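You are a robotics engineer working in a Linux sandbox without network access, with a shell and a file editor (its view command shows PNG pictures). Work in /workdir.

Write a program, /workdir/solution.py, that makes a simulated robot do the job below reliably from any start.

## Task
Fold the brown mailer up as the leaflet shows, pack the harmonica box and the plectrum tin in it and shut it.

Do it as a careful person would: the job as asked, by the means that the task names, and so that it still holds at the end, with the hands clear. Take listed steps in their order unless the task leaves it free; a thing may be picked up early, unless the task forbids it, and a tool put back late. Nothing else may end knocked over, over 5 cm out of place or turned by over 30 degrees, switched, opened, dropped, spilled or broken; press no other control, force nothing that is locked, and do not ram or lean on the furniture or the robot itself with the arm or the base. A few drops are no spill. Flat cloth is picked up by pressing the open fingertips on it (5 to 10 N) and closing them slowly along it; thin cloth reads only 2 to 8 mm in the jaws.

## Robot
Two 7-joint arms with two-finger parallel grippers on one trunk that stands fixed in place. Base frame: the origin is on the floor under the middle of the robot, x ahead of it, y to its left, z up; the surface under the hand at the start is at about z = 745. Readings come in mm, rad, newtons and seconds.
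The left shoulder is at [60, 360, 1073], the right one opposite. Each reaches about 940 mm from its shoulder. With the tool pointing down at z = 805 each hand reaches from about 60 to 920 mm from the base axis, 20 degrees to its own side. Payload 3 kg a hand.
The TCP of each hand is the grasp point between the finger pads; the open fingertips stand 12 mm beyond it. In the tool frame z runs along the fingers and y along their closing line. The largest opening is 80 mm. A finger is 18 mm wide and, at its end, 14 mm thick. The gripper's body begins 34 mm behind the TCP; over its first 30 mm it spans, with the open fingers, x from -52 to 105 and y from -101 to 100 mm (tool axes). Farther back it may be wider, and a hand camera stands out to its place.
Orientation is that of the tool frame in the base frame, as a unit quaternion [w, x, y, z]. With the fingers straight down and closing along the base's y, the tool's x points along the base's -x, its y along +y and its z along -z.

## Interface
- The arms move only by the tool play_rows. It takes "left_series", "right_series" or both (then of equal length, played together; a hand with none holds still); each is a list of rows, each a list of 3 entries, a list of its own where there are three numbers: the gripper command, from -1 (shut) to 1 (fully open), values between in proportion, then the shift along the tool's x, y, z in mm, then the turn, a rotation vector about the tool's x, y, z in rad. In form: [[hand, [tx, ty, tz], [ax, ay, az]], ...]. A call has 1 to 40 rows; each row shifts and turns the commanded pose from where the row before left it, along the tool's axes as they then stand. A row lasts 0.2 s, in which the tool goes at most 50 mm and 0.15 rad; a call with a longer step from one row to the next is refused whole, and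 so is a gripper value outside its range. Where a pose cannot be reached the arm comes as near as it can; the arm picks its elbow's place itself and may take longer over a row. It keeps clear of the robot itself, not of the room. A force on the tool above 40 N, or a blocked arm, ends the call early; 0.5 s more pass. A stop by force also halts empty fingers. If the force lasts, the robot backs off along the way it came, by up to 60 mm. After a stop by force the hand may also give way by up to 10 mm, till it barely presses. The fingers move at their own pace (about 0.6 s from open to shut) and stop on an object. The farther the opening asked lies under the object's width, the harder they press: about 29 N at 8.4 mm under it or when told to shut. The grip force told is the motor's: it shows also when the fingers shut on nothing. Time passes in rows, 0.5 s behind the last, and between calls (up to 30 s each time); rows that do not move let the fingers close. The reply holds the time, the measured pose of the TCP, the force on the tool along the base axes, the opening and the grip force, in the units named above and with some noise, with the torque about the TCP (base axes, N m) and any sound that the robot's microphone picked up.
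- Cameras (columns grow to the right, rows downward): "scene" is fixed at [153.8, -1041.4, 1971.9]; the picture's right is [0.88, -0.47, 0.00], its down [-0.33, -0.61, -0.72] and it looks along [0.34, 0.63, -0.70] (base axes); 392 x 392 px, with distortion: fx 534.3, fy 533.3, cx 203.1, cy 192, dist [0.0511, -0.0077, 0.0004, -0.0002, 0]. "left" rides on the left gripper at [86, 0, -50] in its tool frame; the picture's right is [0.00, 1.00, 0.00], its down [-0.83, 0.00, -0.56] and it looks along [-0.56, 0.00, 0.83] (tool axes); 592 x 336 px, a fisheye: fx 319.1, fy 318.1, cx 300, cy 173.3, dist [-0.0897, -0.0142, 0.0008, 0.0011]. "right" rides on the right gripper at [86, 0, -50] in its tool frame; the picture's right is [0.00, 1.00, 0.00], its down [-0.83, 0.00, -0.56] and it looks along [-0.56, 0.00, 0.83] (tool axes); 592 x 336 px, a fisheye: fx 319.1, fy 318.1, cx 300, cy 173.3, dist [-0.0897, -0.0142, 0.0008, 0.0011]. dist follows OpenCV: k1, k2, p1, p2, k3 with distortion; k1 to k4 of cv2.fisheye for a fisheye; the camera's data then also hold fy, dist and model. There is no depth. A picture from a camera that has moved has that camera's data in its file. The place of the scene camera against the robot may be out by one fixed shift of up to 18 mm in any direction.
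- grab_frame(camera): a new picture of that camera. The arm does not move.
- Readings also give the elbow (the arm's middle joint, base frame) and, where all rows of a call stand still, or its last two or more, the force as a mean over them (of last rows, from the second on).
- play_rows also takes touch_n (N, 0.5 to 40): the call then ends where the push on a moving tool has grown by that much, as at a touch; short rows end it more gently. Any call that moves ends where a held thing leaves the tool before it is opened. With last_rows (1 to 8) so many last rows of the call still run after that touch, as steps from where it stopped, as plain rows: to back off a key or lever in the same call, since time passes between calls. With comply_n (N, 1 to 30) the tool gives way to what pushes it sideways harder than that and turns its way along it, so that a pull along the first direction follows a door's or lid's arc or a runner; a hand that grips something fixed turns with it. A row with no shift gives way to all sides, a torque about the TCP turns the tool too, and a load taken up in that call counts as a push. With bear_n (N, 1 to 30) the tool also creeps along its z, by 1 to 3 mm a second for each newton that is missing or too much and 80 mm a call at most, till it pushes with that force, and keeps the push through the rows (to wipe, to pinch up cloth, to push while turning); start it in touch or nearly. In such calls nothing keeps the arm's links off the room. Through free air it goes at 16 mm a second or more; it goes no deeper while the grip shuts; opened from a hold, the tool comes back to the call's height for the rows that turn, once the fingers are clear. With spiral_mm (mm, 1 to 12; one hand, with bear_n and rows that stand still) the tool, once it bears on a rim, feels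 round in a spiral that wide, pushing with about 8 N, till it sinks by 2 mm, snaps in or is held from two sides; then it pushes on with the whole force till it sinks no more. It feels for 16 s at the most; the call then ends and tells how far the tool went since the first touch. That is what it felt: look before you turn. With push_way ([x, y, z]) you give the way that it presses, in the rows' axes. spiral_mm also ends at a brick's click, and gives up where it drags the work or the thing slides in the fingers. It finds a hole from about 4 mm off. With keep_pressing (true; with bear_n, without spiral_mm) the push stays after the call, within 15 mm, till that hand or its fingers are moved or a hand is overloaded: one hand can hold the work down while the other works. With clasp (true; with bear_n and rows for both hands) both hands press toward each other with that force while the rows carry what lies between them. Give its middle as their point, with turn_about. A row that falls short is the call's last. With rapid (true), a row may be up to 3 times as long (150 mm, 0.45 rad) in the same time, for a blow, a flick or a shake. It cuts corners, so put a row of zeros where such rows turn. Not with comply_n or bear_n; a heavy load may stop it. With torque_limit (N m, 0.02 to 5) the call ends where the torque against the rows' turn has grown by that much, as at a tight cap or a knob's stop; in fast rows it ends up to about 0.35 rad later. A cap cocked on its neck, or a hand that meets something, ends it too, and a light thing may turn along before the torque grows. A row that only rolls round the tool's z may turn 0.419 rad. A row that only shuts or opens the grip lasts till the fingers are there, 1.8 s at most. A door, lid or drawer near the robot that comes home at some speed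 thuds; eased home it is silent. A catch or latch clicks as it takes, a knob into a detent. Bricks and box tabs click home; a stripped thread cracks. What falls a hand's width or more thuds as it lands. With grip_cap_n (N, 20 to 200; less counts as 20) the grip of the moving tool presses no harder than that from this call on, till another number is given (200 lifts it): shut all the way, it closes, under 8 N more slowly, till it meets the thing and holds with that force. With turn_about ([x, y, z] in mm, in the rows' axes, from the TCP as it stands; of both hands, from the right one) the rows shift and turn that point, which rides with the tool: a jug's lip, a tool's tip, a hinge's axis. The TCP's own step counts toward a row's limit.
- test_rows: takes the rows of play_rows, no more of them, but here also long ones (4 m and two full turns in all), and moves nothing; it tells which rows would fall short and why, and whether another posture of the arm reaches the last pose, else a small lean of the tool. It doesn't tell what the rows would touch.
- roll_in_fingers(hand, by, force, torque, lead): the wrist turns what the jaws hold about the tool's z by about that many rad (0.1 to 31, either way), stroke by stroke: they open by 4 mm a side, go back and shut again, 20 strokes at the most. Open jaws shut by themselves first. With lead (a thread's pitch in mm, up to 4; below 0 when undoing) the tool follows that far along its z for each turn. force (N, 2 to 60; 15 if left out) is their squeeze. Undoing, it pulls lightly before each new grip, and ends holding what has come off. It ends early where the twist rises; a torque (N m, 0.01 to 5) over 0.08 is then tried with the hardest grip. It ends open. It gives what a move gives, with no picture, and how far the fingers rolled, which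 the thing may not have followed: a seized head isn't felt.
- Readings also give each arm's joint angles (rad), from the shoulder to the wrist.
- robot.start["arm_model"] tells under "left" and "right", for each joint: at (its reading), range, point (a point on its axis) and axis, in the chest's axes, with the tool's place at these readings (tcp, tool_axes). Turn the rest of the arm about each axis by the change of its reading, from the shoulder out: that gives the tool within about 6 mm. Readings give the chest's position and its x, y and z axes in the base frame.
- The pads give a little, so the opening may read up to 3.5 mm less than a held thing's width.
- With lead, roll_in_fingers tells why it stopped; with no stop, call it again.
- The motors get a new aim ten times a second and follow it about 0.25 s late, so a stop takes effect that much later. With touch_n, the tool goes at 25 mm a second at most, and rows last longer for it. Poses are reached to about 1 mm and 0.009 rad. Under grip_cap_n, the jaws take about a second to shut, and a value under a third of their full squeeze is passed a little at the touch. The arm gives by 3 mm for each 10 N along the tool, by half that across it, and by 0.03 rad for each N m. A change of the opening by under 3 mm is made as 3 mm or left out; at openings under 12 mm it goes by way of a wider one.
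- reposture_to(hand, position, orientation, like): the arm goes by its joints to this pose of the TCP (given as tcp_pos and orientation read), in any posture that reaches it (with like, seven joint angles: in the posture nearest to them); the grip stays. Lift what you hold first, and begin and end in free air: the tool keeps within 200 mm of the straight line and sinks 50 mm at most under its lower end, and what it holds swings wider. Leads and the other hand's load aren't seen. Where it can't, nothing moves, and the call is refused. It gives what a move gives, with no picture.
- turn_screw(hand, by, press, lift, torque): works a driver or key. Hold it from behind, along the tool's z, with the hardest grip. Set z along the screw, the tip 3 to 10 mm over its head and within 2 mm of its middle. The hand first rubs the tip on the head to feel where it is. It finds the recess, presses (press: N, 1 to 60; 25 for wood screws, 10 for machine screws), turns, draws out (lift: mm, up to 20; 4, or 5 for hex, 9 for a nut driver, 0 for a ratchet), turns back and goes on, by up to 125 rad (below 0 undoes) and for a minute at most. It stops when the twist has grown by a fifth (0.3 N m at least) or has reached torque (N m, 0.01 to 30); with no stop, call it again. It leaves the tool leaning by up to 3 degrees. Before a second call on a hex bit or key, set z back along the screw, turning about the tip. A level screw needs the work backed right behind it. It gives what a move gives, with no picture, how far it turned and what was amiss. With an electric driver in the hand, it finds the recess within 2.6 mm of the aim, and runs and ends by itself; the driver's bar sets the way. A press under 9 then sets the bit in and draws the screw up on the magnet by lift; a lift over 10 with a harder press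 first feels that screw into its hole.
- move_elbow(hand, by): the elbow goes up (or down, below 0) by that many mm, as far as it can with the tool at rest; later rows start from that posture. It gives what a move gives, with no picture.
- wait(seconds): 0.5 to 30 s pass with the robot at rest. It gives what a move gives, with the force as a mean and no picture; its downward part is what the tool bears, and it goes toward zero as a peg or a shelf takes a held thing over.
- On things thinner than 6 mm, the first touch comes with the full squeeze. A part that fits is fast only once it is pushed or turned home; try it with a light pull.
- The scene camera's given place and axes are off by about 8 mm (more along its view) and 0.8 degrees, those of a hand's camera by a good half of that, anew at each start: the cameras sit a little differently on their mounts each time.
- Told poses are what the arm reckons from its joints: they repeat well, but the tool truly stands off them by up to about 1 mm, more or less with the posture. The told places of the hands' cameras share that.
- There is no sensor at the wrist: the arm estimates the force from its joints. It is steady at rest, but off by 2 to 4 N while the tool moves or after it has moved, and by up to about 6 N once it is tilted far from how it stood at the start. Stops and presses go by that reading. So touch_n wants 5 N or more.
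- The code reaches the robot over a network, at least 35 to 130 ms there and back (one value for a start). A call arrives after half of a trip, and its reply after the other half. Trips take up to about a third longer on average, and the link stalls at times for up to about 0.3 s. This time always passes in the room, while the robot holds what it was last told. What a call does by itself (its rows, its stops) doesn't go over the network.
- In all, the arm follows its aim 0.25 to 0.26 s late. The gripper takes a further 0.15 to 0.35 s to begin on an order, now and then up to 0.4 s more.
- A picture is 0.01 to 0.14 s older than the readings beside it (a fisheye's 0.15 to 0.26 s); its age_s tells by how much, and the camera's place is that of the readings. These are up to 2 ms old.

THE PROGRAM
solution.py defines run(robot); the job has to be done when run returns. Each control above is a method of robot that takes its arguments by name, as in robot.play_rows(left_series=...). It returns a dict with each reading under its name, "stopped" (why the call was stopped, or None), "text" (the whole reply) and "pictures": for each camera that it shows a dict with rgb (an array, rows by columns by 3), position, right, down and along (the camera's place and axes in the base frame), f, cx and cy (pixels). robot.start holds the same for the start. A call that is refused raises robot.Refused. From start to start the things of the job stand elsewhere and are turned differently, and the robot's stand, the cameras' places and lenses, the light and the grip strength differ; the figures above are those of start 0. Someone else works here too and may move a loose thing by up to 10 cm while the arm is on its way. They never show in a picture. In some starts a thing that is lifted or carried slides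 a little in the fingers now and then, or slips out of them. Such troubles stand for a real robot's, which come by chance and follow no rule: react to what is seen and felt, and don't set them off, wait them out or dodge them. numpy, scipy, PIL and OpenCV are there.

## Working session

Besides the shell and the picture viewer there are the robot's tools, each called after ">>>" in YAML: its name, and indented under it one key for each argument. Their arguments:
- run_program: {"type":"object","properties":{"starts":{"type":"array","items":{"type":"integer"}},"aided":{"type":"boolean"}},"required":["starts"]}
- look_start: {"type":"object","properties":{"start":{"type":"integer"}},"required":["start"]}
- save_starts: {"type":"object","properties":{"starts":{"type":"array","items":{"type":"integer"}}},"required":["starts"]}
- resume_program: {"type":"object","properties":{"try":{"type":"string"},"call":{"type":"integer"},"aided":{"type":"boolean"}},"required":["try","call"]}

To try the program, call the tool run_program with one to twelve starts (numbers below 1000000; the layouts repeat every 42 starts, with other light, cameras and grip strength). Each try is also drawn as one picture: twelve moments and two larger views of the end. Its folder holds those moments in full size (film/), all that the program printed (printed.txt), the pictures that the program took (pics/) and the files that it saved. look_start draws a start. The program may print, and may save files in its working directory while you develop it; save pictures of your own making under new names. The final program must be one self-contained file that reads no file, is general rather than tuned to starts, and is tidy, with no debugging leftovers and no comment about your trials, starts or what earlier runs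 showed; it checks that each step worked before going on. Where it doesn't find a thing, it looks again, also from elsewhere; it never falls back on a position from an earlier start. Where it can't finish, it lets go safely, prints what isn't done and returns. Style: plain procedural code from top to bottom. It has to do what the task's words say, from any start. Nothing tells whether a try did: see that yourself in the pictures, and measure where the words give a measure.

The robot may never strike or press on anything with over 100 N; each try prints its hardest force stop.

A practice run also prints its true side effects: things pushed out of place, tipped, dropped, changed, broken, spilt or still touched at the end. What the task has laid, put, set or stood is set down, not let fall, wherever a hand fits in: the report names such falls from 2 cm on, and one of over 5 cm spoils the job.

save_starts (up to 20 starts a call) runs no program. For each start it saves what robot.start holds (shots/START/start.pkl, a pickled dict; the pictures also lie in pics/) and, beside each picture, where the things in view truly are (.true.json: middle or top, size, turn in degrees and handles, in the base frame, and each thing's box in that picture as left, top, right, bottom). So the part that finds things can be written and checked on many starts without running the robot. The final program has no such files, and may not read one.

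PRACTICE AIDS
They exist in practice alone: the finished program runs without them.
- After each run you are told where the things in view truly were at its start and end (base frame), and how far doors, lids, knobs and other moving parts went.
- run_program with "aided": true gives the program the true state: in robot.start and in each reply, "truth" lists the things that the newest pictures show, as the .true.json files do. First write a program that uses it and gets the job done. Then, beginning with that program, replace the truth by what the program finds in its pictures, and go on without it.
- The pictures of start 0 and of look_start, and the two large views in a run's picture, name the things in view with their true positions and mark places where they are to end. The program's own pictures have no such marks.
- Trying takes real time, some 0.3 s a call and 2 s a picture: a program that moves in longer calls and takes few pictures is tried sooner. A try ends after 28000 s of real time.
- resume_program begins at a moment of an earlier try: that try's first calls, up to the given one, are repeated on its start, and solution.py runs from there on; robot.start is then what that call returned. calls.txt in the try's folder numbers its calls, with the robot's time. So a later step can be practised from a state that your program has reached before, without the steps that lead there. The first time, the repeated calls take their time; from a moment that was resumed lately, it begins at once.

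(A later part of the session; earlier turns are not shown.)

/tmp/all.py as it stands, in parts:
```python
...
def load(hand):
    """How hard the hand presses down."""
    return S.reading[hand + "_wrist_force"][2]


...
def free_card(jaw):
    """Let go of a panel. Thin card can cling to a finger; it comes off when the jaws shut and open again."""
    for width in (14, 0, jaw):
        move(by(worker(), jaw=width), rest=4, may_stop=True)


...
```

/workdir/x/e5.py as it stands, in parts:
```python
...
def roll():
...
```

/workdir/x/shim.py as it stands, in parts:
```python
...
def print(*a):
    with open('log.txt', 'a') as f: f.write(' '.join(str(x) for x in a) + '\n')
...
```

```bash
cd /workdir; cat /tmp/b2.py; cat /tmp/l.py; cat rc; ls runs | tail -30
```

```text
import pickle,glob,re,sys,numpy as np
from scipy.spatial.transform import Rotation as Rot
for d in sorted(glob.glob('runs/%s*'%sys.argv[1])):
    log=open(d+'/log.txt').read(); m=re.search(r'(\d+) \d+s raise_side_wall ',log)
    if not m: continue
    a=int(m.group(1)); rec=pickle.load(open(d+'/rec.pkl','rb')); print(d, [int(x)-a for x in re.findall(r'call (\d+) \[.heard',log)][:1])
    rows=[e for e in rec if a<=e['call']<=a+13]
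    out={k:[] for k in ('call','B','F','rfe','rbe','rt','ro','dY')}
    for e in rows:
        T=e['T']; m=T['brown mailer']; Q=Rot.from_euler('z',m['yaw'],degrees=True).as_matrix(); r=e['r']
        p=Q.T@(np.array(r['right_tcp_pos'])-[*m['centre'][:2],745])
        for k,v in zip(out,(e['call']-a,T['back wall']['now'],T['front wall']['now'],T['right front ear']['now'],T['right back ear']['now'],T['right wall top']['now'],T['right outer wall']['now'],p[1])): out[k].append(v)
    for k,v in out.items():
        if k in sys.argv[2:]: print('%5s'%k,' '.join('%5.1f'%x for x in v))
import pickle,sys,glob,numpy as np
from scipy.spatial.transform import Rotation as Rot
np.set_printoptions(suppress=True,precision=1,linewidth=220)
d=glob.glob('/workdir/runs/*%s'%sys.argv[1])[-1]; rec=pickle.load(open(d+'/rec.pkl','rb')); a,b=map(int,sys.argv[2:4]); h=sys.argv[4] if len(sys.argv)>4 else 'right'
for e in rec:
    if a<=e['call']<=b:
        T=e['T']; m=T['brown mailer']; Q=Rot.from_euler('z',m['yaw'],degrees=True).as_matrix(); O=np.array([*m['centre'][:2],745]); r=e['r']
        R=Rot.from_quat(np.roll(r[h+'_orientation'],-1)).as_matrix(); tip=Q.T@(np.array(r[h+'_tcp_pos'])+12*R[:,2]-O); F=Q.T@r[h+'_wrist_force']
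        o,t,i=[T[h+' '+k]['now'] for k in ('outer wall','wall top','inner wall')]
        A=np.radians([o,o+t,o+t+i]); L=np.array([63.5,6.5,64.2]); X=88+L@np.cos(A); Z=1.5+L@np.sin(A)
        print(e['call'],'tip',tip,'F',F,'w',r[h+'_grip_width'],'gf',r[h+'_gripper_force'],'o %.1f t %.1f i %.1f tab %.1f,%.1f'%(o,t,i,X,Z),'B %.0f'%T['back wall']['now'])
#!/usr/bin/env python3
"""rc RUN_startS from to [ref call]: per-move record in the mailer frame of the reference call"""
import sys,pickle,glob,numpy as np
from scipy.spatial.transform import Rotation as Rot
np.set_printoptions(suppress=True,precision=1,linewidth=220)
d=glob.glob('/workdir/runs/*%s'%sys.argv[1])[-1]; rec=pickle.load(open(d+'/rec.pkl','rb')); a,b=map(int,sys.argv[2:4]); J='j' in sys.argv
SH={'front wall':'F','back wall':'B','lid':'L','tuck flap':'T'}
for s in ('left','right'):
    for n,c in (('front ear','fe'),('back ear','be'),('lid wing','w'),('outer wall','o'),('wall top','t'),('inner wall','i')): SH[s+' '+n]=s[0]+c
m=[e for e in rec if e['call']<=a][-1]['T']['brown mailer']; Q=Rot.from_euler('z',m['yaw'],degrees=True).as_matrix(); O=np.array([*m['centre'][:2],745]); old={}
print('frame',O,m['yaw'])
for e in rec:
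    ang={SH[k]:v['now'] for k,v in e['T'].items() if k in SH}
    if a<=e['call']<=b:
        r=e['r']; s='%d %.0fs'%(e['call'],r['time_s'])
        for h in ('left','right'):
            R=Rot.from_quat(np.roll(r[h+'_orientation'],-1)).as_matrix(); tip=Q.T@(np.array(r[h+'_tcp_pos'])+12*R[:,2]-O); F=Q.T@r[h+'_wrist_force']
            s+=' %s(%d,%d,%d)w%.0f'%(h[0],*np.round(tip),r[h+'_grip_width'])+(' F%d,%d,%d'%tuple(np.round(F)) if np.linalg.norm(F)>6 else '')
            if J: s+=str(np.array(r[h+'_joint angles']))
        m=e['T']['brown mailer']; c=Q.T@(np.array(m['centre'])-O)
        s+=' M%d,%d,%d y%d t%d '%(*np.round(c),m['yaw'],m['tilt'])+' '.join('%s=%.0f'%(k,v) for k,v in ang.items() if abs(v-old.get(k,0))>2)
        print(s)
    if e['call']>=a: old.update({k:v for k,v in ang.items() if abs(v-old.get(k,0))>2})
049_start45
050_start195
051_start195
052_start195
053_start195
054_start195
055_start195
056_start195
057_start420
057_start421
057_start424
057_start425
057_start426
057_start428
057_start431
057_start448
057_start459
057_start461
058_start420
058_start421
058_start422
058_start423
058_start425
058_start426
058_start427
058_start428
058_start429
058_start431
058_start459
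058_start461
```

```bash
cd /workdir; python3 /tmp/b2.py 058 F B rt ro rfe rbe dY 2>&1 | cut -c1-120
```

```text
runs/058_start420 [21]
    B  91.1  90.5  90.6  90.5  90.5  90.5  89.6  89.2  88.1  88.1  88.1  87.5  87.6
    F  91.3  91.4  91.3  91.3  91.3  91.3  91.3  91.3  91.3  91.3  91.3  91.3  91.3
  rfe  89.3  89.4  89.4  89.4  89.4  89.5  89.5  89.5  89.7  89.9  89.7  89.5  89.5
  rbe  89.2  89.3  89.3  89.4  89.4  89.5  89.5  89.4  89.7  90.0  89.7  89.5  89.5
   rt   5.9   4.6  78.4  76.8  76.6  74.3  73.7  73.4  66.8  61.3  67.1  67.5  71.1
   ro  85.5  86.7  87.0  87.8  88.5  89.1  89.1  89.0  90.2  90.4  90.2  89.6  89.5
   dY  -6.5  -6.4  -0.8   0.7   0.7   0.9   1.7   3.9   3.6   3.6   4.0   3.5   3.9
runs/058_start421 []
    B  91.6  90.8  90.9  90.9  90.9  90.9  90.4  89.9  89.4  89.4  89.4  89.4  89.4  89.0
    F  91.5  91.5  91.3  91.3  91.3  91.3  91.3  91.3  91.3  91.4  91.3  91.3  91.3  91.2
  rfe  89.3  89.4  89.4  89.4  89.4  89.5  89.5  89.5  89.6  89.9  89.6  89.6  89.5  89.8
  rbe  89.2  89.4  89.4  89.4  89.4  89.5  89.5  89.5  89.6  90.0  89.6  89.5  89.5  89.8
   rt   6.4   4.5  76.8  78.8  76.6  74.2  73.7  72.8  67.5  61.5  69.2  68.9  69.7  69.0
   ro  85.1  87.2  88.3  87.9  88.5  89.1  89.1  89.0  90.1  90.4  90.0  89.9  89.9  90.3
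   dY  -3.9  -1.8   3.7   3.4   3.3   3.1   3.1   3.1   2.9   3.0   3.1   3.0   3.0   3.1
runs/058_start422 [32]
    B  91.5  89.9  90.1  90.1  90.0  90.0  88.5  88.2  86.8  86.7  86.8  86.7  86.8
    F  91.6  91.7  91.3  91.3  91.3  91.3  91.3  91.3  91.3  91.3  91.3  91.3  91.3
  rfe  89.3  89.3  89.4  89.4  89.4  89.5  89.5  89.5  89.7  90.0  89.7  89.5  89.5
  rbe  89.1  89.2  89.4  89.4  89.4  89.5  89.4  89.4  89.7  90.0  89.7  89.5  89.5
   rt   9.1   7.2  76.8  78.6  77.0  73.7  72.8  73.5  66.6  61.0  67.9  68.0  69.8
   ro  83.9  85.6  88.4  87.8  88.4  89.2  89.1  89.0  90.2  90.4  90.1  89.8  89.8
   dY  -8.5  -6.9  -1.0  -0.9   0.8  -0.0   1.4   3.0   3.6   3.3   3.7   3.4   3.6
runs/058_start425 [13]
    B  91.5  90.9  90.9  90.9  90.9  89.1  89.1  88.7  88.4  88.4  88.4
    F  91.2  91.3  91.3  91.3  91.3  91.3  91.3  91.3  91.3  91.3  91.2
  rfe  89.3  89.4  89.5  89.5  89.5  89.5  89.5  89.5  89.7  90.0  90.0
  rbe  89.3  89.4  89.5  89.5  89.4  89.5  89.5  89.4  89.7  90.0  90.0
   rt   7.0   5.8  72.2  75.7  76.5  73.7  73.5  69.8  67.2  62.1  81.1
   ro  86.2  87.3  89.4  88.7  88.5  89.1  89.2  88.9  90.1  90.4  90.4
   dY  -5.6  -3.2   2.7   2.6   2.8   2.2   2.0   2.7   2.0   2.6   2.9
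runs/058_start426 [10]
    B  91.7  90.7  90.9  90.9  90.9  90.9  90.4  89.6  88.3  88.3  87.9  88.0  88.0  88.0
    F  91.6  91.6  91.3  91.2  91.2  91.2  91.2  91.2  91.2  91.2  91.1  91.1  91.1  91.1
  rfe  89.3  89.4  89.5  89.5  89.5  89.5  89.5  89.5  89.8  90.0  89.7  89.5  90.0  90.0
  rbe  89.2  89.3  89.5  89.5  89.5  89.5  89.5  89.4  89.9  90.0  89.7  89.5  90.0  90.1
   rt   8.4   6.5  73.8  81.1  83.6  83.6  83.5  83.5  67.6  61.0  80.0  78.9  79.0  89.0
   ro  84.8  86.9  89.1  88.8  88.9  89.0  89.0  89.0  90.3  90.4  90.2  89.7  90.4  90.4
   dY  -5.6  -3.4   2.4   2.0   2.2   1.1   1.5   2.4   1.9   2.1   2.8   2.1   2.4   2.3
runs/058_start427 [10]
    B  91.1  90.5  90.6  90.6  90.6  90.4  89.6  89.2  87.7  87.6  87.7  87.7  87.8  87.9
    F  91.5  91.5  91.3  91.2  91.2  91.2  91.2  91.2  91.2  91.2  91.1  91.1  91.1  91.1
  rfe  89.3  89.4  89.4  89.4  89.5  89.5  89.5  89.5  89.8  89.7  89.7  89.5  89.6  90.0
  rbe  91.2  91.2  90.3  89.7  89.7  89.5  89.5  89.5  89.9  89.7  89.7  89.5  90.0  90.0
   rt   7.2   5.6  76.7  80.5  86.9  86.0  85.9  86.4  68.2  67.4  80.0  79.8  79.8  88.9
   ro  85.0  86.4  86.8  88.0  88.8  89.0  89.0  89.0  90.3  90.2  90.2  89.6  90.0  90.4
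   dY  -2.4  -1.2   1.5   1.7   1.7   2.4   1.7   1.5   1.9   2.0   2.8   2.1   1.9   1.9
runs/058_start428 [26]
    B  91.5  90.7  90.8  90.8  90.8  90.7  90.2  90.0  87.8  87.8  87.6  87.5  87.4
    F  91.3  91.4  91.3  91.2  91.2  91.2  91.2  91.2  91.2  91.2  91.3  91.3  91.3
  rfe  89.3  89.3  89.5  89.4  89.4  89.5  89.5  89.5  89.9  89.8  89.7  89.5  89.5
  rbe  89.2  89.3  89.5  89.4  89.4  89.5  89.5  89.5  89.9  89.9  89.7  89.5  89.5
   rt   8.8   6.9  75.0  80.8  80.9  80.8  80.7  80.4  67.9  62.8  67.6  68.2  70.1
   ro  84.8  86.3  88.9  87.9  88.6  89.0  89.0  89.0  90.4  90.3  90.1  89.8  89.8
   dY  -4.9  -3.0   2.0   1.3   1.2   1.5   2.5   2.6   2.6   3.2   3.2   3.1   2.8
runs/058_start429 [10]
    B  91.3  90.5  90.7  90.5  90.5  90.4  88.9  88.4  86.2  86.2  87.5  87.6  87.8  87.9
    F  91.5  91.5  91.3  91.2  91.2  91.2  91.2  91.2  91.1  91.1  91.1  91.1  91.1  91.1
  rfe  89.2  89.3  89.4  89.4  89.5  89.5  89.5  89.5  89.9  89.6  89.8  89.5  89.9  90.0
  rbe  89.1  89.3  89.3  89.4  89.4  89.5  89.4  89.4  89.9  89.7  89.8  89.5  90.0  90.0
   rt   9.6   7.6  78.2  81.3  81.0  80.7  79.0  78.5  69.4  67.3  80.4  81.9  81.9  88.6
   ro  83.8  85.9  86.9  87.9  88.6  89.0  89.1  88.9  90.3  90.1  90.3  89.6  90.4  90.4
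   dY  -7.7  -6.0  -0.3  -0.5  -0.1  -0.1   2.3   3.5   3.6   3.8   3.8   3.8   2.7   2.6
runs/058_start431 [10]
    B  91.4  90.5  90.8  90.8  90.8  90.7  90.1  88.8  87.2  87.2  87.5  87.6  87.6  87.6
    F  91.8  91.8  91.3  91.3  91.3  91.3  91.3  91.3  91.3  91.3  91.2  91.2  91.2  91.2
  rfe  89.4  89.4  89.5  89.4  89.4  89.5  89.5  89.5  89.6  90.0  89.8  89.5  90.0  90.0
  rbe  89.3  89.4  89.5  89.4  89.4  89.5  89.5  89.4  89.6  90.0  89.8  89.5  90.1  90.0
   rt   6.1   4.8  71.4  77.5  76.8  74.2  73.8  71.7  68.4  60.7  81.2  80.1  80.1  88.6
   ro  85.9  87.6  89.4  88.2  88.5  89.1  89.1  88.9  90.0  90.4  90.3  89.6  90.4  90.4
   dY  -5.2  -3.2  -0.4  -0.5  -0.1  -0.2  -0.5   3.5   3.3   3.3   3.7   3.7   3.5   3.4
runs/058_start459 []
    B  91.7  90.8  90.9  90.9  90.9  90.9  90.6  89.9  89.8  89.8  89.7  89.3  89.3  89.2
    F  91.4  91.5  91.3  91.3  91.3  91.3  91.3  91.3  91.3  91.4  91.3  91.3  91.3  91.3
  rfe  89.3  89.4  89.5  89.5  89.5  89.5  89.5  89.5  89.8  90.0  89.6  89.5  89.5  89.6
  rbe  89.3  89.4  89.5  89.5  89.5  89.5  89.5  89.4  89.9  90.0  89.6  89.5  89.5  89.6
   rt   8.5   6.7  71.1  70.8  72.0  70.4  70.2  68.2  64.6  60.9  68.5  66.6  70.2  69.2
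   ro  85.6  87.4  89.6  89.6  89.4  89.0  89.0  89.0  90.3  90.4  90.0  89.7  89.7  90.0
   dY  -6.3  -4.3   0.1  -0.1   0.3  -1.1   1.3   2.0   2.0   2.1   2.4   3.3   3.4   3.5
runs/058_start461 []
    B  91.5  90.3  90.6  90.6  90.4  90.4  87.8  86.2  85.7  85.7  85.6  85.3  85.3  85.3
    F  91.8  91.9  91.3  91.3  91.3  91.3  91.3  91.3  91.3  91.4  91.4  91.3  91.3  91.3
  rfe  89.4  89.4  89.5  89.5  89.5  89.5  89.5  89.5  89.6  90.0  89.8  89.6  89.5  89.5
  rbe  89.3  89.3  89.5  89.5  89.4  89.5  89.4  89.3  89.6  90.0  89.8  89.5  89.4  89.4
   rt   8.2   6.5  71.0  72.0  73.2  74.0  73.7  70.5  67.6  60.9  66.6  66.0  72.4  72.2
   ro  86.0  87.0  89.6  89.4  88.6  89.1  89.1  88.7  90.1  90.4  90.2  89.9  89.4  89.4
   dY  -7.2  -5.4   1.2   0.8   0.4   0.6   1.0   3.0   3.2   2.6   2.6   2.5   2.4   2.4
```

```bash
cd /workdir; sed -n '/step 3/,$p' runs/058_start421/log.txt | cut -c1-170; echo; sed -n '/step 3/,/step 4/p' runs/058_start425/log.txt | cut -c1-170
```

```text
#### step 3 fold_side_walls from call 96
100 239s hold_leaning_front |l w3.0 |r F1,-1,19 e0,1,6 > F=81
105 256s straighten_walls |l F0,1,8 w3.0 > F=92 B=91
      seen ok 0.03 0.5,0.8,-0.1 B 92/91
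112 270s raise_side_wall |l w3.0 > rfe=89 ro=85 rt=6 ri=6
117 279s roll_inner_wall |l F3,0,6 e1,0,3 w3.0 > ro=89 rt=74 ri=95
   122 (11, 7)      z 23.1 Fz 32 w 9.5 gf 8 o 90 t 69 i 110 tab 81.6,3.1 B 89
   124 (16, 14.5)   z 23.0 Fz 20 w 14.6 gf 0 o 90 t 70 i 106 tab 77.5,3.2 B 89
   125 (16, 0)      z 23.1 Fz 21 w 10.0 gf 21 o 90 t 69 i 110 tab 80.2,3.1 B 89
   126 (11, 0)      z 23.1 Fz 33 w 10.0 gf 22 o 90 t 69 i 110 tab 80.4,3.1 B 89
   128 (12, 14.5)   z 22.8 Fz 29 w 15.1 gf 0 o 90 t 71 i 103 tab 75.8,3.2 B 89
   132 (11, 7)      z 23.0 Fz 35 w 9.7 gf 8 o 90 t 69 i 110 tab 81.5,3.1 B 88
   134 (16, 14.5)   z 23.0 Fz 20 w 14.6 gf 0 o 90 t 70 i 106 tab 77.3,3.3 B 88
   135 (16, 0)      z 23.0 Fz 21 w 9.2 gf 21 o 90 t 70 i 110 tab 81.9,3.1 B 88
   136 (11, 0)      z 23.0 Fz 33 w 9.2 gf 21 o 90 t 70 i 110 tab 81.9,3.1 B 88
   138 (12, 14.5)   z 22.7 Fz 28 w 14.3 gf 0 o 90 t 71 i 104 tab 76.6,3.2 B 88
   142 (11, 7)      z 23.1 Fz 36 w 9.7 gf 7 o 90 t 69 i 111 tab 81.6,3.1 B 88
   144 (16, 14.5)   z 23.1 Fz 21 w 14.6 gf 0 o 90 t 70 i 106 tab 77.3,3.3 B 88
   145 (16, 0)      z 23.2 Fz 24 w 9.2 gf 21 o 90 t 70 i 110 tab 81.9,3.1 B 88
   146 (11, 0)      z 23.1 Fz 34 w 9.2 gf 21 o 90 t 70 i 110 tab 82.0,3.1 B 88
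   148 (12, 14.5)   z 23.0 Fz 32 w 14.3 gf 0 o 90 t 70 i 106 tab 77.9,3.2 B 88
150 344s FAILED the tabs of the right inner wall do not click home |l w3.0 > B=88 rt=42 ri=71
latch_inner_wall:1228 < fold_side_wall:1236 < fold_side_walls:1443 < run:1623

#### step 3 fold_side_walls from call 92
96 236s hold_leaning_front |l w2.9 |r F1,-2,17 e0,2,6 > F=81
101 252s straighten_walls |l F1,0,7 e0,0,3 w2.9 > F=92 B=91
      seen ok 0.03 -0.3,0.8,-0.3 B 90/91; lfe 85/78
108 267s raise_side_wall |l F1,2,8 w2.9 > rfe=89 ro=86 rt=7 ri=5
   !! call 113 ['stopped in row 3 (right hand): the held thing left the tool; the commanded pose is now the measured one']
116 278s roll_inner_wall |l F-2,-3,9 e0,1,4 w2.9 > ro=89 rt=74 ri=96
   !! call 121 ['heard: click, click']
   121 (11, 7)      z 20.9 Fz 27 w 9.6 gf 12 o 90 t 81 i 99 tab 81.9,1.8 B 88
   123 (16, 14.5)   z 21.0 Fz 13 w 14.5 gf 0 o 90 t 80 i 99 tab 80.7,1.9 B 88
   124 (12, 14.5)   z 19.9 Fz 21 w 15.1 gf 2 o 90 t 88 i 92 tab 82.0,0.9 B 88
126 297s latch_inner_wall |l w2.9 > rt=88 ri=92
      seen ok 0.05 0.1,0.1,-0.1 
131 309s hold_upright_front- |l F1,0,6 w2.9 |r w2.9
134 316s   free_card- |r w2.9
135 320s let_go_of_front- |r w2.9
140 328s raise_side_wall- |r w2.9 > lfe=89 lo=80 lt=15 li=6 M4,1,0 y0 t0
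145 337s roll_inner_wall- |l F8,-2,6 e3,0,1 w21.2 |r w2.9 > lo=89 lt=94 li=68
   !! call 149 ['heard: click, click']
   149 (11, 7)      z 21.2 Fz 27 w 9.6 gf 11 o 90 t 85 i 96 tab 82.0,1.4 B 89
   151 (16, 14.5)   z 20.9 Fz 14 w 14.5 gf 0 o 90 t 86 i 93 tab 80.7,1.2 B 89
   152 (12, 14.5)   z 20.5 Fz 22 w 14.5 gf 0 o 90 t 90 i 91 tab 81.7,0.8 B 89
154 356s latch_inner_wall- |r w2.9 > lt=89 li=90 M3,0,1 y0 t0
      seen ok 0.05 1.9,1.2,-0.8 
#### step 4 fold_lid_flaps from call 156
```

```bash
cd /workdir; sed -n '/step 1/,$p' runs/058_start423/log.txt | cut -c1-190; cat > /tmp/s.py <<'E'
import pickle,glob,re,sys,numpy as np
for d in sorted(glob.glob('runs/%s*'%sys.argv[1])):
    log=open(d+'/log.txt').read(); rec=pickle.load(open(d+'/rec.pkl','rb')); out=[]
    for m in re.finditer(r'(\d+) \d+s +free_card(-?)',log):
        a=int(m.group(1)); h='left' if m.group(2) else 'right'
        rows=[e for e in rec if a-3<=e['call']<=a]
        out.append(' '.join('%.1f/%d'%(e['r'][h+'_grip_width'],e['r'][h+'_gripper_force']) for e in rows[:-1])+' F%.0f'%np.linalg.norm(rows[-1]['r'][h+'_wrist_force']))
    print(d[5:],' | '.join(out))
E
python3 /tmp/s.py 05[78]
```

```text
#### step 1 fold_end_walls from call 6
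      item plec -1.9,1.2,-0.3 true [693.0, -99.0, 754.0] 0
12 23s   pick plec |r w50.7 M-72,-51,0 y25 t0
13 27s   carry |r w50.7 M-72,-51,0 y25 t0
   !! call 14 ['stopped in row 4 (right hand): the force on the tool changed by as much as was asked; the commanded pose now l']
16 32s park plec M-72,-51,0 y25 t0
      blank [449.  73. -65.] -1.1,-0.0,0.1
      item harm -1.3,0.3,0.2 true [575.0, 368.0, 756.0] 0
28 53s   pick- harm |l w33.3 M1,0,0 y25 t0
29 55s   carry- |l w33.3 M1,0,0 y25 t0
   !! call 30 ['stopped in row 4 (left hand): the force on the tool changed by as much as was asked; the commanded pose now li']
32 60s park- harm M1,0,0 y25 t0
      blank [449.  73. -65.] -0.9,-0.1,0.1
      push to [446.  60. -90.] (1, -1)
      blank [445.  62. -90.] -0.6,-1.1,-0.2
      push to [359. 100. -90.] (1, 1)
      blank [359. 101. -90.] -0.8,-0.3,-0.2
65 131s start_back_wall > B=23 M-3,1,0 y0 t0
      seen ok 0.04 -0.3,-0.5,-0.5 tip -1/0
81 168s   hold_flap |l F0,-4,16 e0,0,6 |r w2.7 > F=64
84 174s   free_card |l F0,-3,16 e0,0,6 > F=80 lo=-4 M0,0,4 y0 t0
   !! call 85 ['stopped in row 5 (left hand): the force on the tool passed its limit at 43 N ']
88 184s fold_front_wall |l F-5,-1,11 e-3,0,3 |r e2,2,-2 > F=56 B=27 lo=-9 lt=5 li=7 M193,11,91 y-29 t41
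      seen LOST 0.76 -138.3,-99.9,30.5 F 61/51; lo 1/-9; li -0/7; tip 0/57
      seen LOST 0.72 -103.4,-109.9,65.5 F 61/45; lo 1/-9; li -0/7; tip 0/65
      seen LOST 0.75 -187.4,-74.0,0.5 F 61/45; lo 1/-8; li -0/7; tip 0/64
94 194s FAILED the mailer does not look as it should |l F-4,-1,9 e-3,0,3 > F=45 M188,104,232 y0 t64
look:938 < fold:959 < fold_end_walls:1419 < run:1623
057_start420 2.9/20 13.8/0 2.9/20 F4 | 2.9/19 13.8/0 2.9/20 F1 | 2.9/20 13.8/0 2.9/20 F4
057_start421 3.0/20 13.8/0 3.0/21 F3
057_start424 3.0/24 13.8/0 3.0/23 F2 | 3.0/24 13.8/0 3.0/23 F2 | 3.0/24 13.8/0 3.0/23 F2 | 2.7/23 13.8/0 2.7/24 F2
057_start425 2.6/19 13.9/0 2.9/20 F1 | 2.9/20 13.9/0 2.9/19 F2 | 2.9/19 13.9/0 2.9/19 F2
057_start426 2.7/23 13.7/0 2.9/23 F2 | 2.9/23 13.9/0 2.9/23 F2 | 2.9/24 13.9/0 2.9/23 F1 | 2.9/23 13.9/0 2.9/23 F2
057_start428 2.6/20 13.7/0 2.9/22 F3 | 2.9/19 13.9/0 2.9/23 F1 | 2.9/22 13.9/0 2.9/22 F1
057_start431 
057_start448 2.9/23 13.7/0 2.9/23 F1 | 2.9/24 14.0/0 2.9/24 F2 | 2.9/24 14.0/0 2.9/24 F2 | 2.9/23 14.0/0 2.9/23 F1
057_start459 2.7/24 14.0/0 2.7/23 F2
057_start461 
058_start420 2.9/21 13.8/0 2.9/24 F2 | 2.9/20 13.8/0 2.9/20 F2 | 2.9/20 13.8/0 3.1/21 F4 | 2.9/20 13.8/0 2.9/20 F2
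058_start421 3.0/21 13.8/0 3.0/20 F3
058_start422 3.0/20 13.9/0 3.0/22 F3 | 3.0/20 13.9/0 3.0/23 F3 | 3.0/23 13.9/0 3.0/23 F3 | 3.0/23 13.9/0 3.0/22 F2
058_start423 2.7/21 13.6/0 2.4/26 F2
058_start425 2.9/19 13.9/0 2.9/20 F1 | 2.9/19 13.9/0 2.9/20 F1 | 2.9/19 13.9/0 2.9/20 F1 | 2.9/20 13.9/0 2.9/19 F2
058_start426 2.9/24 13.9/0 2.9/24 F1 | 2.9/23 13.9/0 2.9/23 F2 | 2.9/23 13.9/0 2.9/24 F1 | 2.9/24 13.9/0 2.9/23 F2
058_start427 2.8/22 13.6/0 2.8/22 F1 | 2.8/21 14.0/0 2.8/21 F6 | 2.8/21 14.0/0 3.1/22 F1 | 2.8/22 14.0/0 2.8/21 F2
058_start428 2.9/22 13.9/0 2.9/23 F3 | 2.9/19 13.9/0 2.9/23 F2 | 2.9/23 13.9/0 2.9/22 F2 | 2.9/23 13.9/0 2.9/22 F2
058_start429 2.9/16 13.8/0 2.9/18 F3 | 3.0/19 14.1/0 3.0/18 F4 | 2.9/18 13.9/0 3.2/18 F3 | 2.9/18 13.9/0 2.9/19 F2
058_start431 3.0/21 13.8/0 3.0/27 F3 | 3.0/27 13.8/0 3.0/26 F3 | 3.0/26 13.8/0 3.0/27 F1 | 3.0/26 13.8/0 3.0/27 F1
058_start459 2.7/24 14.0/0 2.7/24 F1
058_start461 3.0/21 14.0/0 3.0/20 F1
```

```bash
cd /workdir; ./rc 058_start423 72 88; cat > /tmp/st.py <<'E'
import pickle,sys,glob,numpy as np
from scipy.spatial.transform import Rotation as Rot
np.set_printoptions(suppress=True,precision=1,linewidth=220)
d=glob.glob('/workdir/runs/*%s'%sys.argv[1])[-1]; rec=pickle.load(open(d+'/rec.pkl','rb')); a,b=map(int,sys.argv[2:4]); h='right'
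for e in rec:
    if a<=e['call']<=b:
        T=e['T']; r=e['r']; R=Rot.from_quat(np.roll(r[h+'_orientation'],-1)).as_matrix(); t=T['front wall']; m=T['brown mailer']
        print(e['call'],'F centre in tool',R.T@(np.array(t['centre'])-r[h+'_tcp_pos']),'F',t['now'],'w',r[h+'_grip_width'],r[h+'_gripper_force'],'force tool',R.T@r[h+'_wrist_force'],'tq',np.round(R.T@r[h+'_wrist_torque'],2).tolist(),'tilt',m['tilt'],m['centre'])
E
python3 /tmp/st.py 058_start423 72 85; echo; python3 /tmp/st.py 058_start421 52 64; grep -n "free_card" runs/058_start421/log.txt; ls runs/058_start423/pics | tail -20
```

```text
frame [466. 104. 745.] -90.0
72 146s l(-39,97,4)w80 r(39,-95,50)w60 M0,0,24 y-90 t23 B=22
73 149s l(-39,97,4)w80 r(39,-95,50)w18 M0,-1,21 y-90 t20 B=20
74 151s l(-220,36,139)w80 r(39,-95,50)w18 M0,-1,21 y-90 t20 
75 153s l(-219,36,139)w80 r(39,-95,51)w12 M0,-5,18 y-90 t17 F=14
76 156s l(-219,36,139)w80 r(39,-63,43)w3 M0,-5,2 y-90 t1 F=88
77 158s l(-219,36,139)w80 r(40,-41,35)w3 M1,-7,2 y-90 t0 F=124
78 160s l(-220,36,139)w80 r(39,-79,37)w3 M1,-5,2 y-90 t0 F=64
80 166s l(-195,-4,10)w70 r(39,-80,37)w3 M0,-5,1 y-90 t0 
81 168s l(-195,-4,5)w70 F0,-4,16 r(39,-80,37)w3 M0,-5,2 y-90 t0 
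82 170s l(-195,-4,5)w70 F0,-4,15 r(39,-80,38)w14 M0,-5,1 y-90 t0 
83 172s l(-195,-4,5)w70 F0,-4,15 r(39,-79,38)w2 M0,-5,1 y-90 t0 
84 174s l(-195,-4,5)w70 F0,-3,16 r(39,-80,37)w39 M0,-5,5 y-90 t0 lo=-4 F=80
88 184s l(-198,-4,2)w71 F-5,-1,11 r(201,-65,168)w39 M193,4,92 y-120 t41 li=7 lt=5 lo=-9 B=27 F=56
72 F centre in tool [-39.4 -16.7  12.8] F 1.1 w 59.8 0.0 force tool [-1.1  1.2 -0.2] tq [0.12, 0.17, -0.13] tilt 23 [466.0, 104.0, 769.0]
73 F centre in tool [-38.9 -10.4  17.3] F 0.9 w 17.7 0.0 force tool [-1.2  1.1  0.5] tq [0.18, 0.18, -0.09] tilt 20 [465.0, 104.0, 766.0]
74 F centre in tool [-38.9 -10.3  17.2] F 0.9 w 17.7 0.0 force tool [-1.3  1.3  0.9] tq [0.21, 0.17, -0.1] tilt 20 [465.0, 104.0, 766.0]
75 F centre in tool [-39.   -7.2  17.3] F 14.1 w 11.6 19.1 force tool [-1.4 -0.8 -0.8] tq [0.52, 0.1, -0.12] tilt 17 [461.0, 104.0, 763.0]
76 F centre in tool [-38.9  -0.5  21. ] F 88.4 w 2.7 21.7 force tool [-0.9  1.9 -0.3] tq [0.3, 0.24, -0.03] tilt 1 [461.0, 104.0, 747.0]
77 F centre in tool [-38.7  -0.4  20.8] F 124.1 w 2.7 21.3 force tool [-0.9  1.2  0.2] tq [0.07, 0.25, -0.19] tilt 0 [459.0, 103.0, 747.0]
78 F centre in tool [-39.4  -0.1  21.5] F 63.6 w 2.7 21.2 force tool [ 0.2 -1.  -0.9] tq [0.02, -0.13, -0.15] tilt 0 [461.0, 103.0, 747.0]
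80 F centre in tool [-39.2  -0.3  21.5] F 63.6 w 2.7 20.7 force tool [ 0.3 -1.1 -0.5] tq [0.01, 0.01, -0.03] tilt 0 [461.0, 104.0, 746.0]
81 F centre in tool [-39.2  -0.3  21.5] F 63.6 w 2.7 21.0 force tool [-0.5 -1.4 -0.1] tq [0.02, -0.04, -0.06] tilt 0 [461.0, 104.0, 747.0]
82 F centre in tool [-39.2   0.4  21.3] F 61.7 w 13.6 0.1 force tool [ 0.4 -0.4  0.2] tq [0.01, -0.01, -0.06] tilt 0 [461.0, 104.0, 746.0]
83 F centre in tool [-39.1  -0.2  20.5] F 64.6 w 2.4 26.3 force tool [ 0.7 -2.4 -3.3] tq [0.13, -0.32, -0.11] tilt 0 [461.0, 104.0, 746.0]
84 F centre in tool [-39.3 -11.8  19. ] F 80.4 w 39.4 0.0 force tool [-0.6  1.4  1.4] tq [0.0, 0.2, -0.2] tilt 0 [461.0, 104.0, 750.0]

52 F centre in tool [-40.4   0.8  17.9] F 123.1 w 3.0 20.8 force tool [0.2 3.4 0.2] tq [0.14, 0.25, 0.09] tilt 1 [481.0, 1.0, 748.0]
53 F centre in tool [-41.7   0.4  19.2] F 63.4 w 3.0 21.3 force tool [-0.   1.2 -3. ] tq [0.0, -0.06, -0.04] tilt 0 [481.0, 2.0, 747.0]
55 F centre in tool [-41.    0.2  18.9] F 63.7 w 3.0 21.6 force tool [-0.7  0.7 -4.2] tq [-0.11, -0.08, 0.13] tilt 0 [480.0, 2.0, 747.0]
56 F centre in tool [-40.9   0.1  18.9] F 63.9 w 3.0 21.6 force tool [-2.3  0.4 -3.3] tq [-0.1, 0.05, 0.1] tilt 0 [480.0, 2.0, 747.0]
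57 F centre in tool [-41.1   1.3  19.7] F 62.1 w 13.8 0.0 force tool [-0.7 -0.4 -2.4] tq [-0.18, -0.03, 0.11] tilt 0 [480.0, 2.0, 747.0]
58 F centre in tool [-41.1   0.1  19.2] F 63.9 w 3.0 20.7 force tool [ 0.8  0.1 -3.3] tq [-0.15, -0.07, 0.08] tilt 0 [480.0, 2.0, 747.0]
59 F centre in tool [-41.1   1.2  20. ] F 62.1 w 40.0 0.0 force tool [ 0.3  0.1 -3.3] tq [-0.18, -0.07, 0.12] tilt 0 [480.0, 2.0, 747.0]
60 F centre in tool [-167.4  110.2  152.6] F 62.1 w 40.0 0.1 force tool [ 0.3  1.  -2.4] tq [0.12, 0.09, 0.18] tilt 0 [480.0, 2.0, 747.0]
61 F centre in tool [-144.3  132.9  232.3] F 62.1 w 79.9 0.1 force tool [ 0.9  0.2 -1.5] tq [0.01, 0.0, 0.03] tilt 0 [480.0, 2.0, 747.0]
64 F centre in tool [326.1 -23.3  66.2] F 62.1 w 79.9 0.1 force tool [ 1.6  4.2 -1.9] tq [0.65, 0.01, 0.14] tilt 0 [480.0, 2.0, 747.0]
16:59 119s   free_card |l F0,-3,16 e1,1,6
049_right.json
049_right.png
060_left.json
060_left.png
061_right.json
061_right.png
072_left.json
072_left.png
073_right.json
073_right.png
088_left.json
088_left.png
089_right.json
089_right.png
116_right.json
116_right.png
118_right.json
118_right.png
121_right.json
121_right.png
```

```bash
cd /workdir; cat > /tmp/s2.py <<'E'
import pickle,glob,re,sys,numpy as np
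from scipy.spatial.transform import Rotation as Rot
for d in sorted(glob.glob('runs/%s*'%sys.argv[1])):
    log=open(d+'/log.txt').read(); rec=pickle.load(open(d+'/rec.pkl','rb')); out=[]
    for m in re.finditer(r'(\d+) \d+s +free_card(-?).*\n(?:   !!.*\n)*\d+ \d+s +(\w+)',log):
        a=int(m.group(1)); h='left' if m.group(2) else 'right'; k='tuck flap' if 'tuck' in m.group(3) else 'front wall'
        if 'let_go' in m.group(3): continue
        rows=[e for e in rec if a-3<=e['call']<=a]
        def y(e):
            r=e['r']; R=Rot.from_quat(np.roll(r[h+'_orientation'],-1)).as_matrix(); return (R.T@(np.array(e['T'][k]['centre'])-r[h+'_tcp_pos']))
        out.append(k[0]+' '+' '.join('%.1f(%.0f)'%(e['r'][h+'_grip_width'],y(e)[1]) for e in rows)+' z%.1f'%y(rows[0])[2])
    if out: print(d[5:],' | '.join(out))
E
python3 /tmp/s2.py 05
```

```text
054_start195 f 2.9(-0) 13.9(-0) 2.9(-0) 29.9(-0) z13.6 | f 2.9(-0) 13.9(-0) 2.9(0) 29.9(-0) z19.6 | t 2.9(-0) 13.9(-1) 2.9(-0) 39.9(-0) z9.4
055_start195 f 2.9(-0) 13.9(-0) 2.9(-0) 29.9(-0) z14.0 | f 2.9(0) 13.9(0) 2.9(0) 29.9(0) z19.8 | t 2.9(-0) 13.9(-1) 2.9(-0) 39.9(-0) z8.7 | t 2.9(0) 13.9(-1) 2.9(0) 39.9(-1) z13.5
056_start195 f 2.9(-0) 13.9(0) 2.9(0) 29.9(0) z13.8 | f 2.9(0) 13.9(0) 2.9(-0) 29.9(-0) z19.9 | t 2.9(0) 13.9(-1) 2.9(-0) 39.9(-0) z8.2
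057_start420 f 2.9(-0) 13.8(2) 2.9(0) 39.8(2) z16.2 | f 2.9(-1) 13.8(-1) 2.9(-0) 29.9(-1) z13.7 | f 2.9(0) 13.8(0) 2.9(0) 29.9(-0) z20.2
057_start421 f 3.0(0) 13.8(2) 3.0(0) 40.0(2) z18.0
057_start424 f 3.0(0) 13.8(1) 3.0(0) 40.0(1) z19.6 | f 3.0(-0) 13.8(-1) 3.0(1) 30.0(-1) z13.8 | f 3.0(-0) 13.8(-0) 3.0(-0) 30.0(-0) z20.1 | t 2.7(-0) 13.8(-0) 2.7(1) 39.7(0) z7.0
057_start425 f 2.6(-0) 13.9(2) 2.9(-0) 40.0(1) z16.4 | f 2.9(-0) 13.9(-0) 2.9(-0) 29.9(-0) z14.5 | f 2.9(0) 13.9(-0) 2.9(0) 29.9(0) z19.8
057_start426 f 2.7(0) 13.7(3) 2.9(0) 39.9(2) z16.9 | f 2.9(1) 13.9(1) 2.9(1) 29.8(1) z13.8 | f 2.9(0) 13.9(0) 2.9(0) 29.8(1) z19.0 | t 2.9(1) 13.9(-5) 2.9(0) 39.9(-15) z7.7
057_start428 f 2.6(-1) 13.7(2) 2.9(-0) 39.8(1) z16.7 | f 2.9(-0) 13.9(-0) 2.9(0) 30.0(-0) z13.4 | f 2.9(-1) 13.9(-1) 2.9(0) 30.0(0) z19.3
057_start448 f 2.9(0) 13.7(2) 2.9(-0) 40.0(2) z17.4 | f 2.9(0) 14.0(-1) 2.9(1) 29.9(1) z14.1 | f 2.9(-0) 14.0(-0) 2.9(1) 29.9(1) z19.9 | t 2.9(0) 14.0(1) 2.9(1) 40.0(2) z8.4
057_start459 f 2.7(-0) 14.0(2) 2.7(-1) 39.8(0) z17.3
058_start420 f 2.9(0) 13.8(3) 2.9(0) 39.8(2) z17.4 | t 2.9(-0) 13.8(-1) 2.9(-0) 39.8(-0) z8.1
058_start421 f 3.0(0) 13.8(1) 3.0(0) 40.0(1) z18.9
058_start422 f 3.0(-0) 13.9(1) 3.0(0) 39.9(1) z18.3 | t 3.0(-0) 13.9(-0) 3.0(0) 39.9(-1) z8.7
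058_start423 f 2.7(-0) 13.6(0) 2.4(-0) 39.4(-12) z21.5
058_start425 f 2.9(-0) 13.9(2) 2.9(0) 40.0(2) z17.8 | t 2.9(-0) 13.9(1) 2.9(0) 40.0(-0) z9.1
058_start426 f 2.9(0) 13.9(3) 2.9(-0) 39.9(1) z16.6 | t 2.9(0) 13.9(-0) 2.9(0) 39.9(1) z7.8
058_start427 f 2.8(-0) 13.6(2) 2.8(-0) 39.9(2) z16.8 | t 2.8(-0) 14.0(-1) 2.8(-0) 39.9(0) z8.2
058_start428 f 2.9(0) 13.9(2) 2.9(-1) 39.8(2) z16.7 | t 2.9(-0) 13.9(2) 2.9(-0) 39.8(2) z7.9
058_start429 f 2.9(-1) 13.8(0) 2.9(-0) 39.8(-0) z20.4 | t 2.9(-0) 13.9(2) 2.9(-0) 39.8(2) z8.0
058_start431 f 3.0(-0) 13.8(2) 3.0(-0) 39.8(2) z17.9 | t 3.0(0) 13.8(-1) 3.0(0) 39.8(-1) z9.2
058_start459 f 2.7(-1) 14.0(2) 2.7(-1) 39.8(1) z16.8
058_start461 f 3.0(1) 14.0(2) 3.0(0) 40.0(1) z18.7
```

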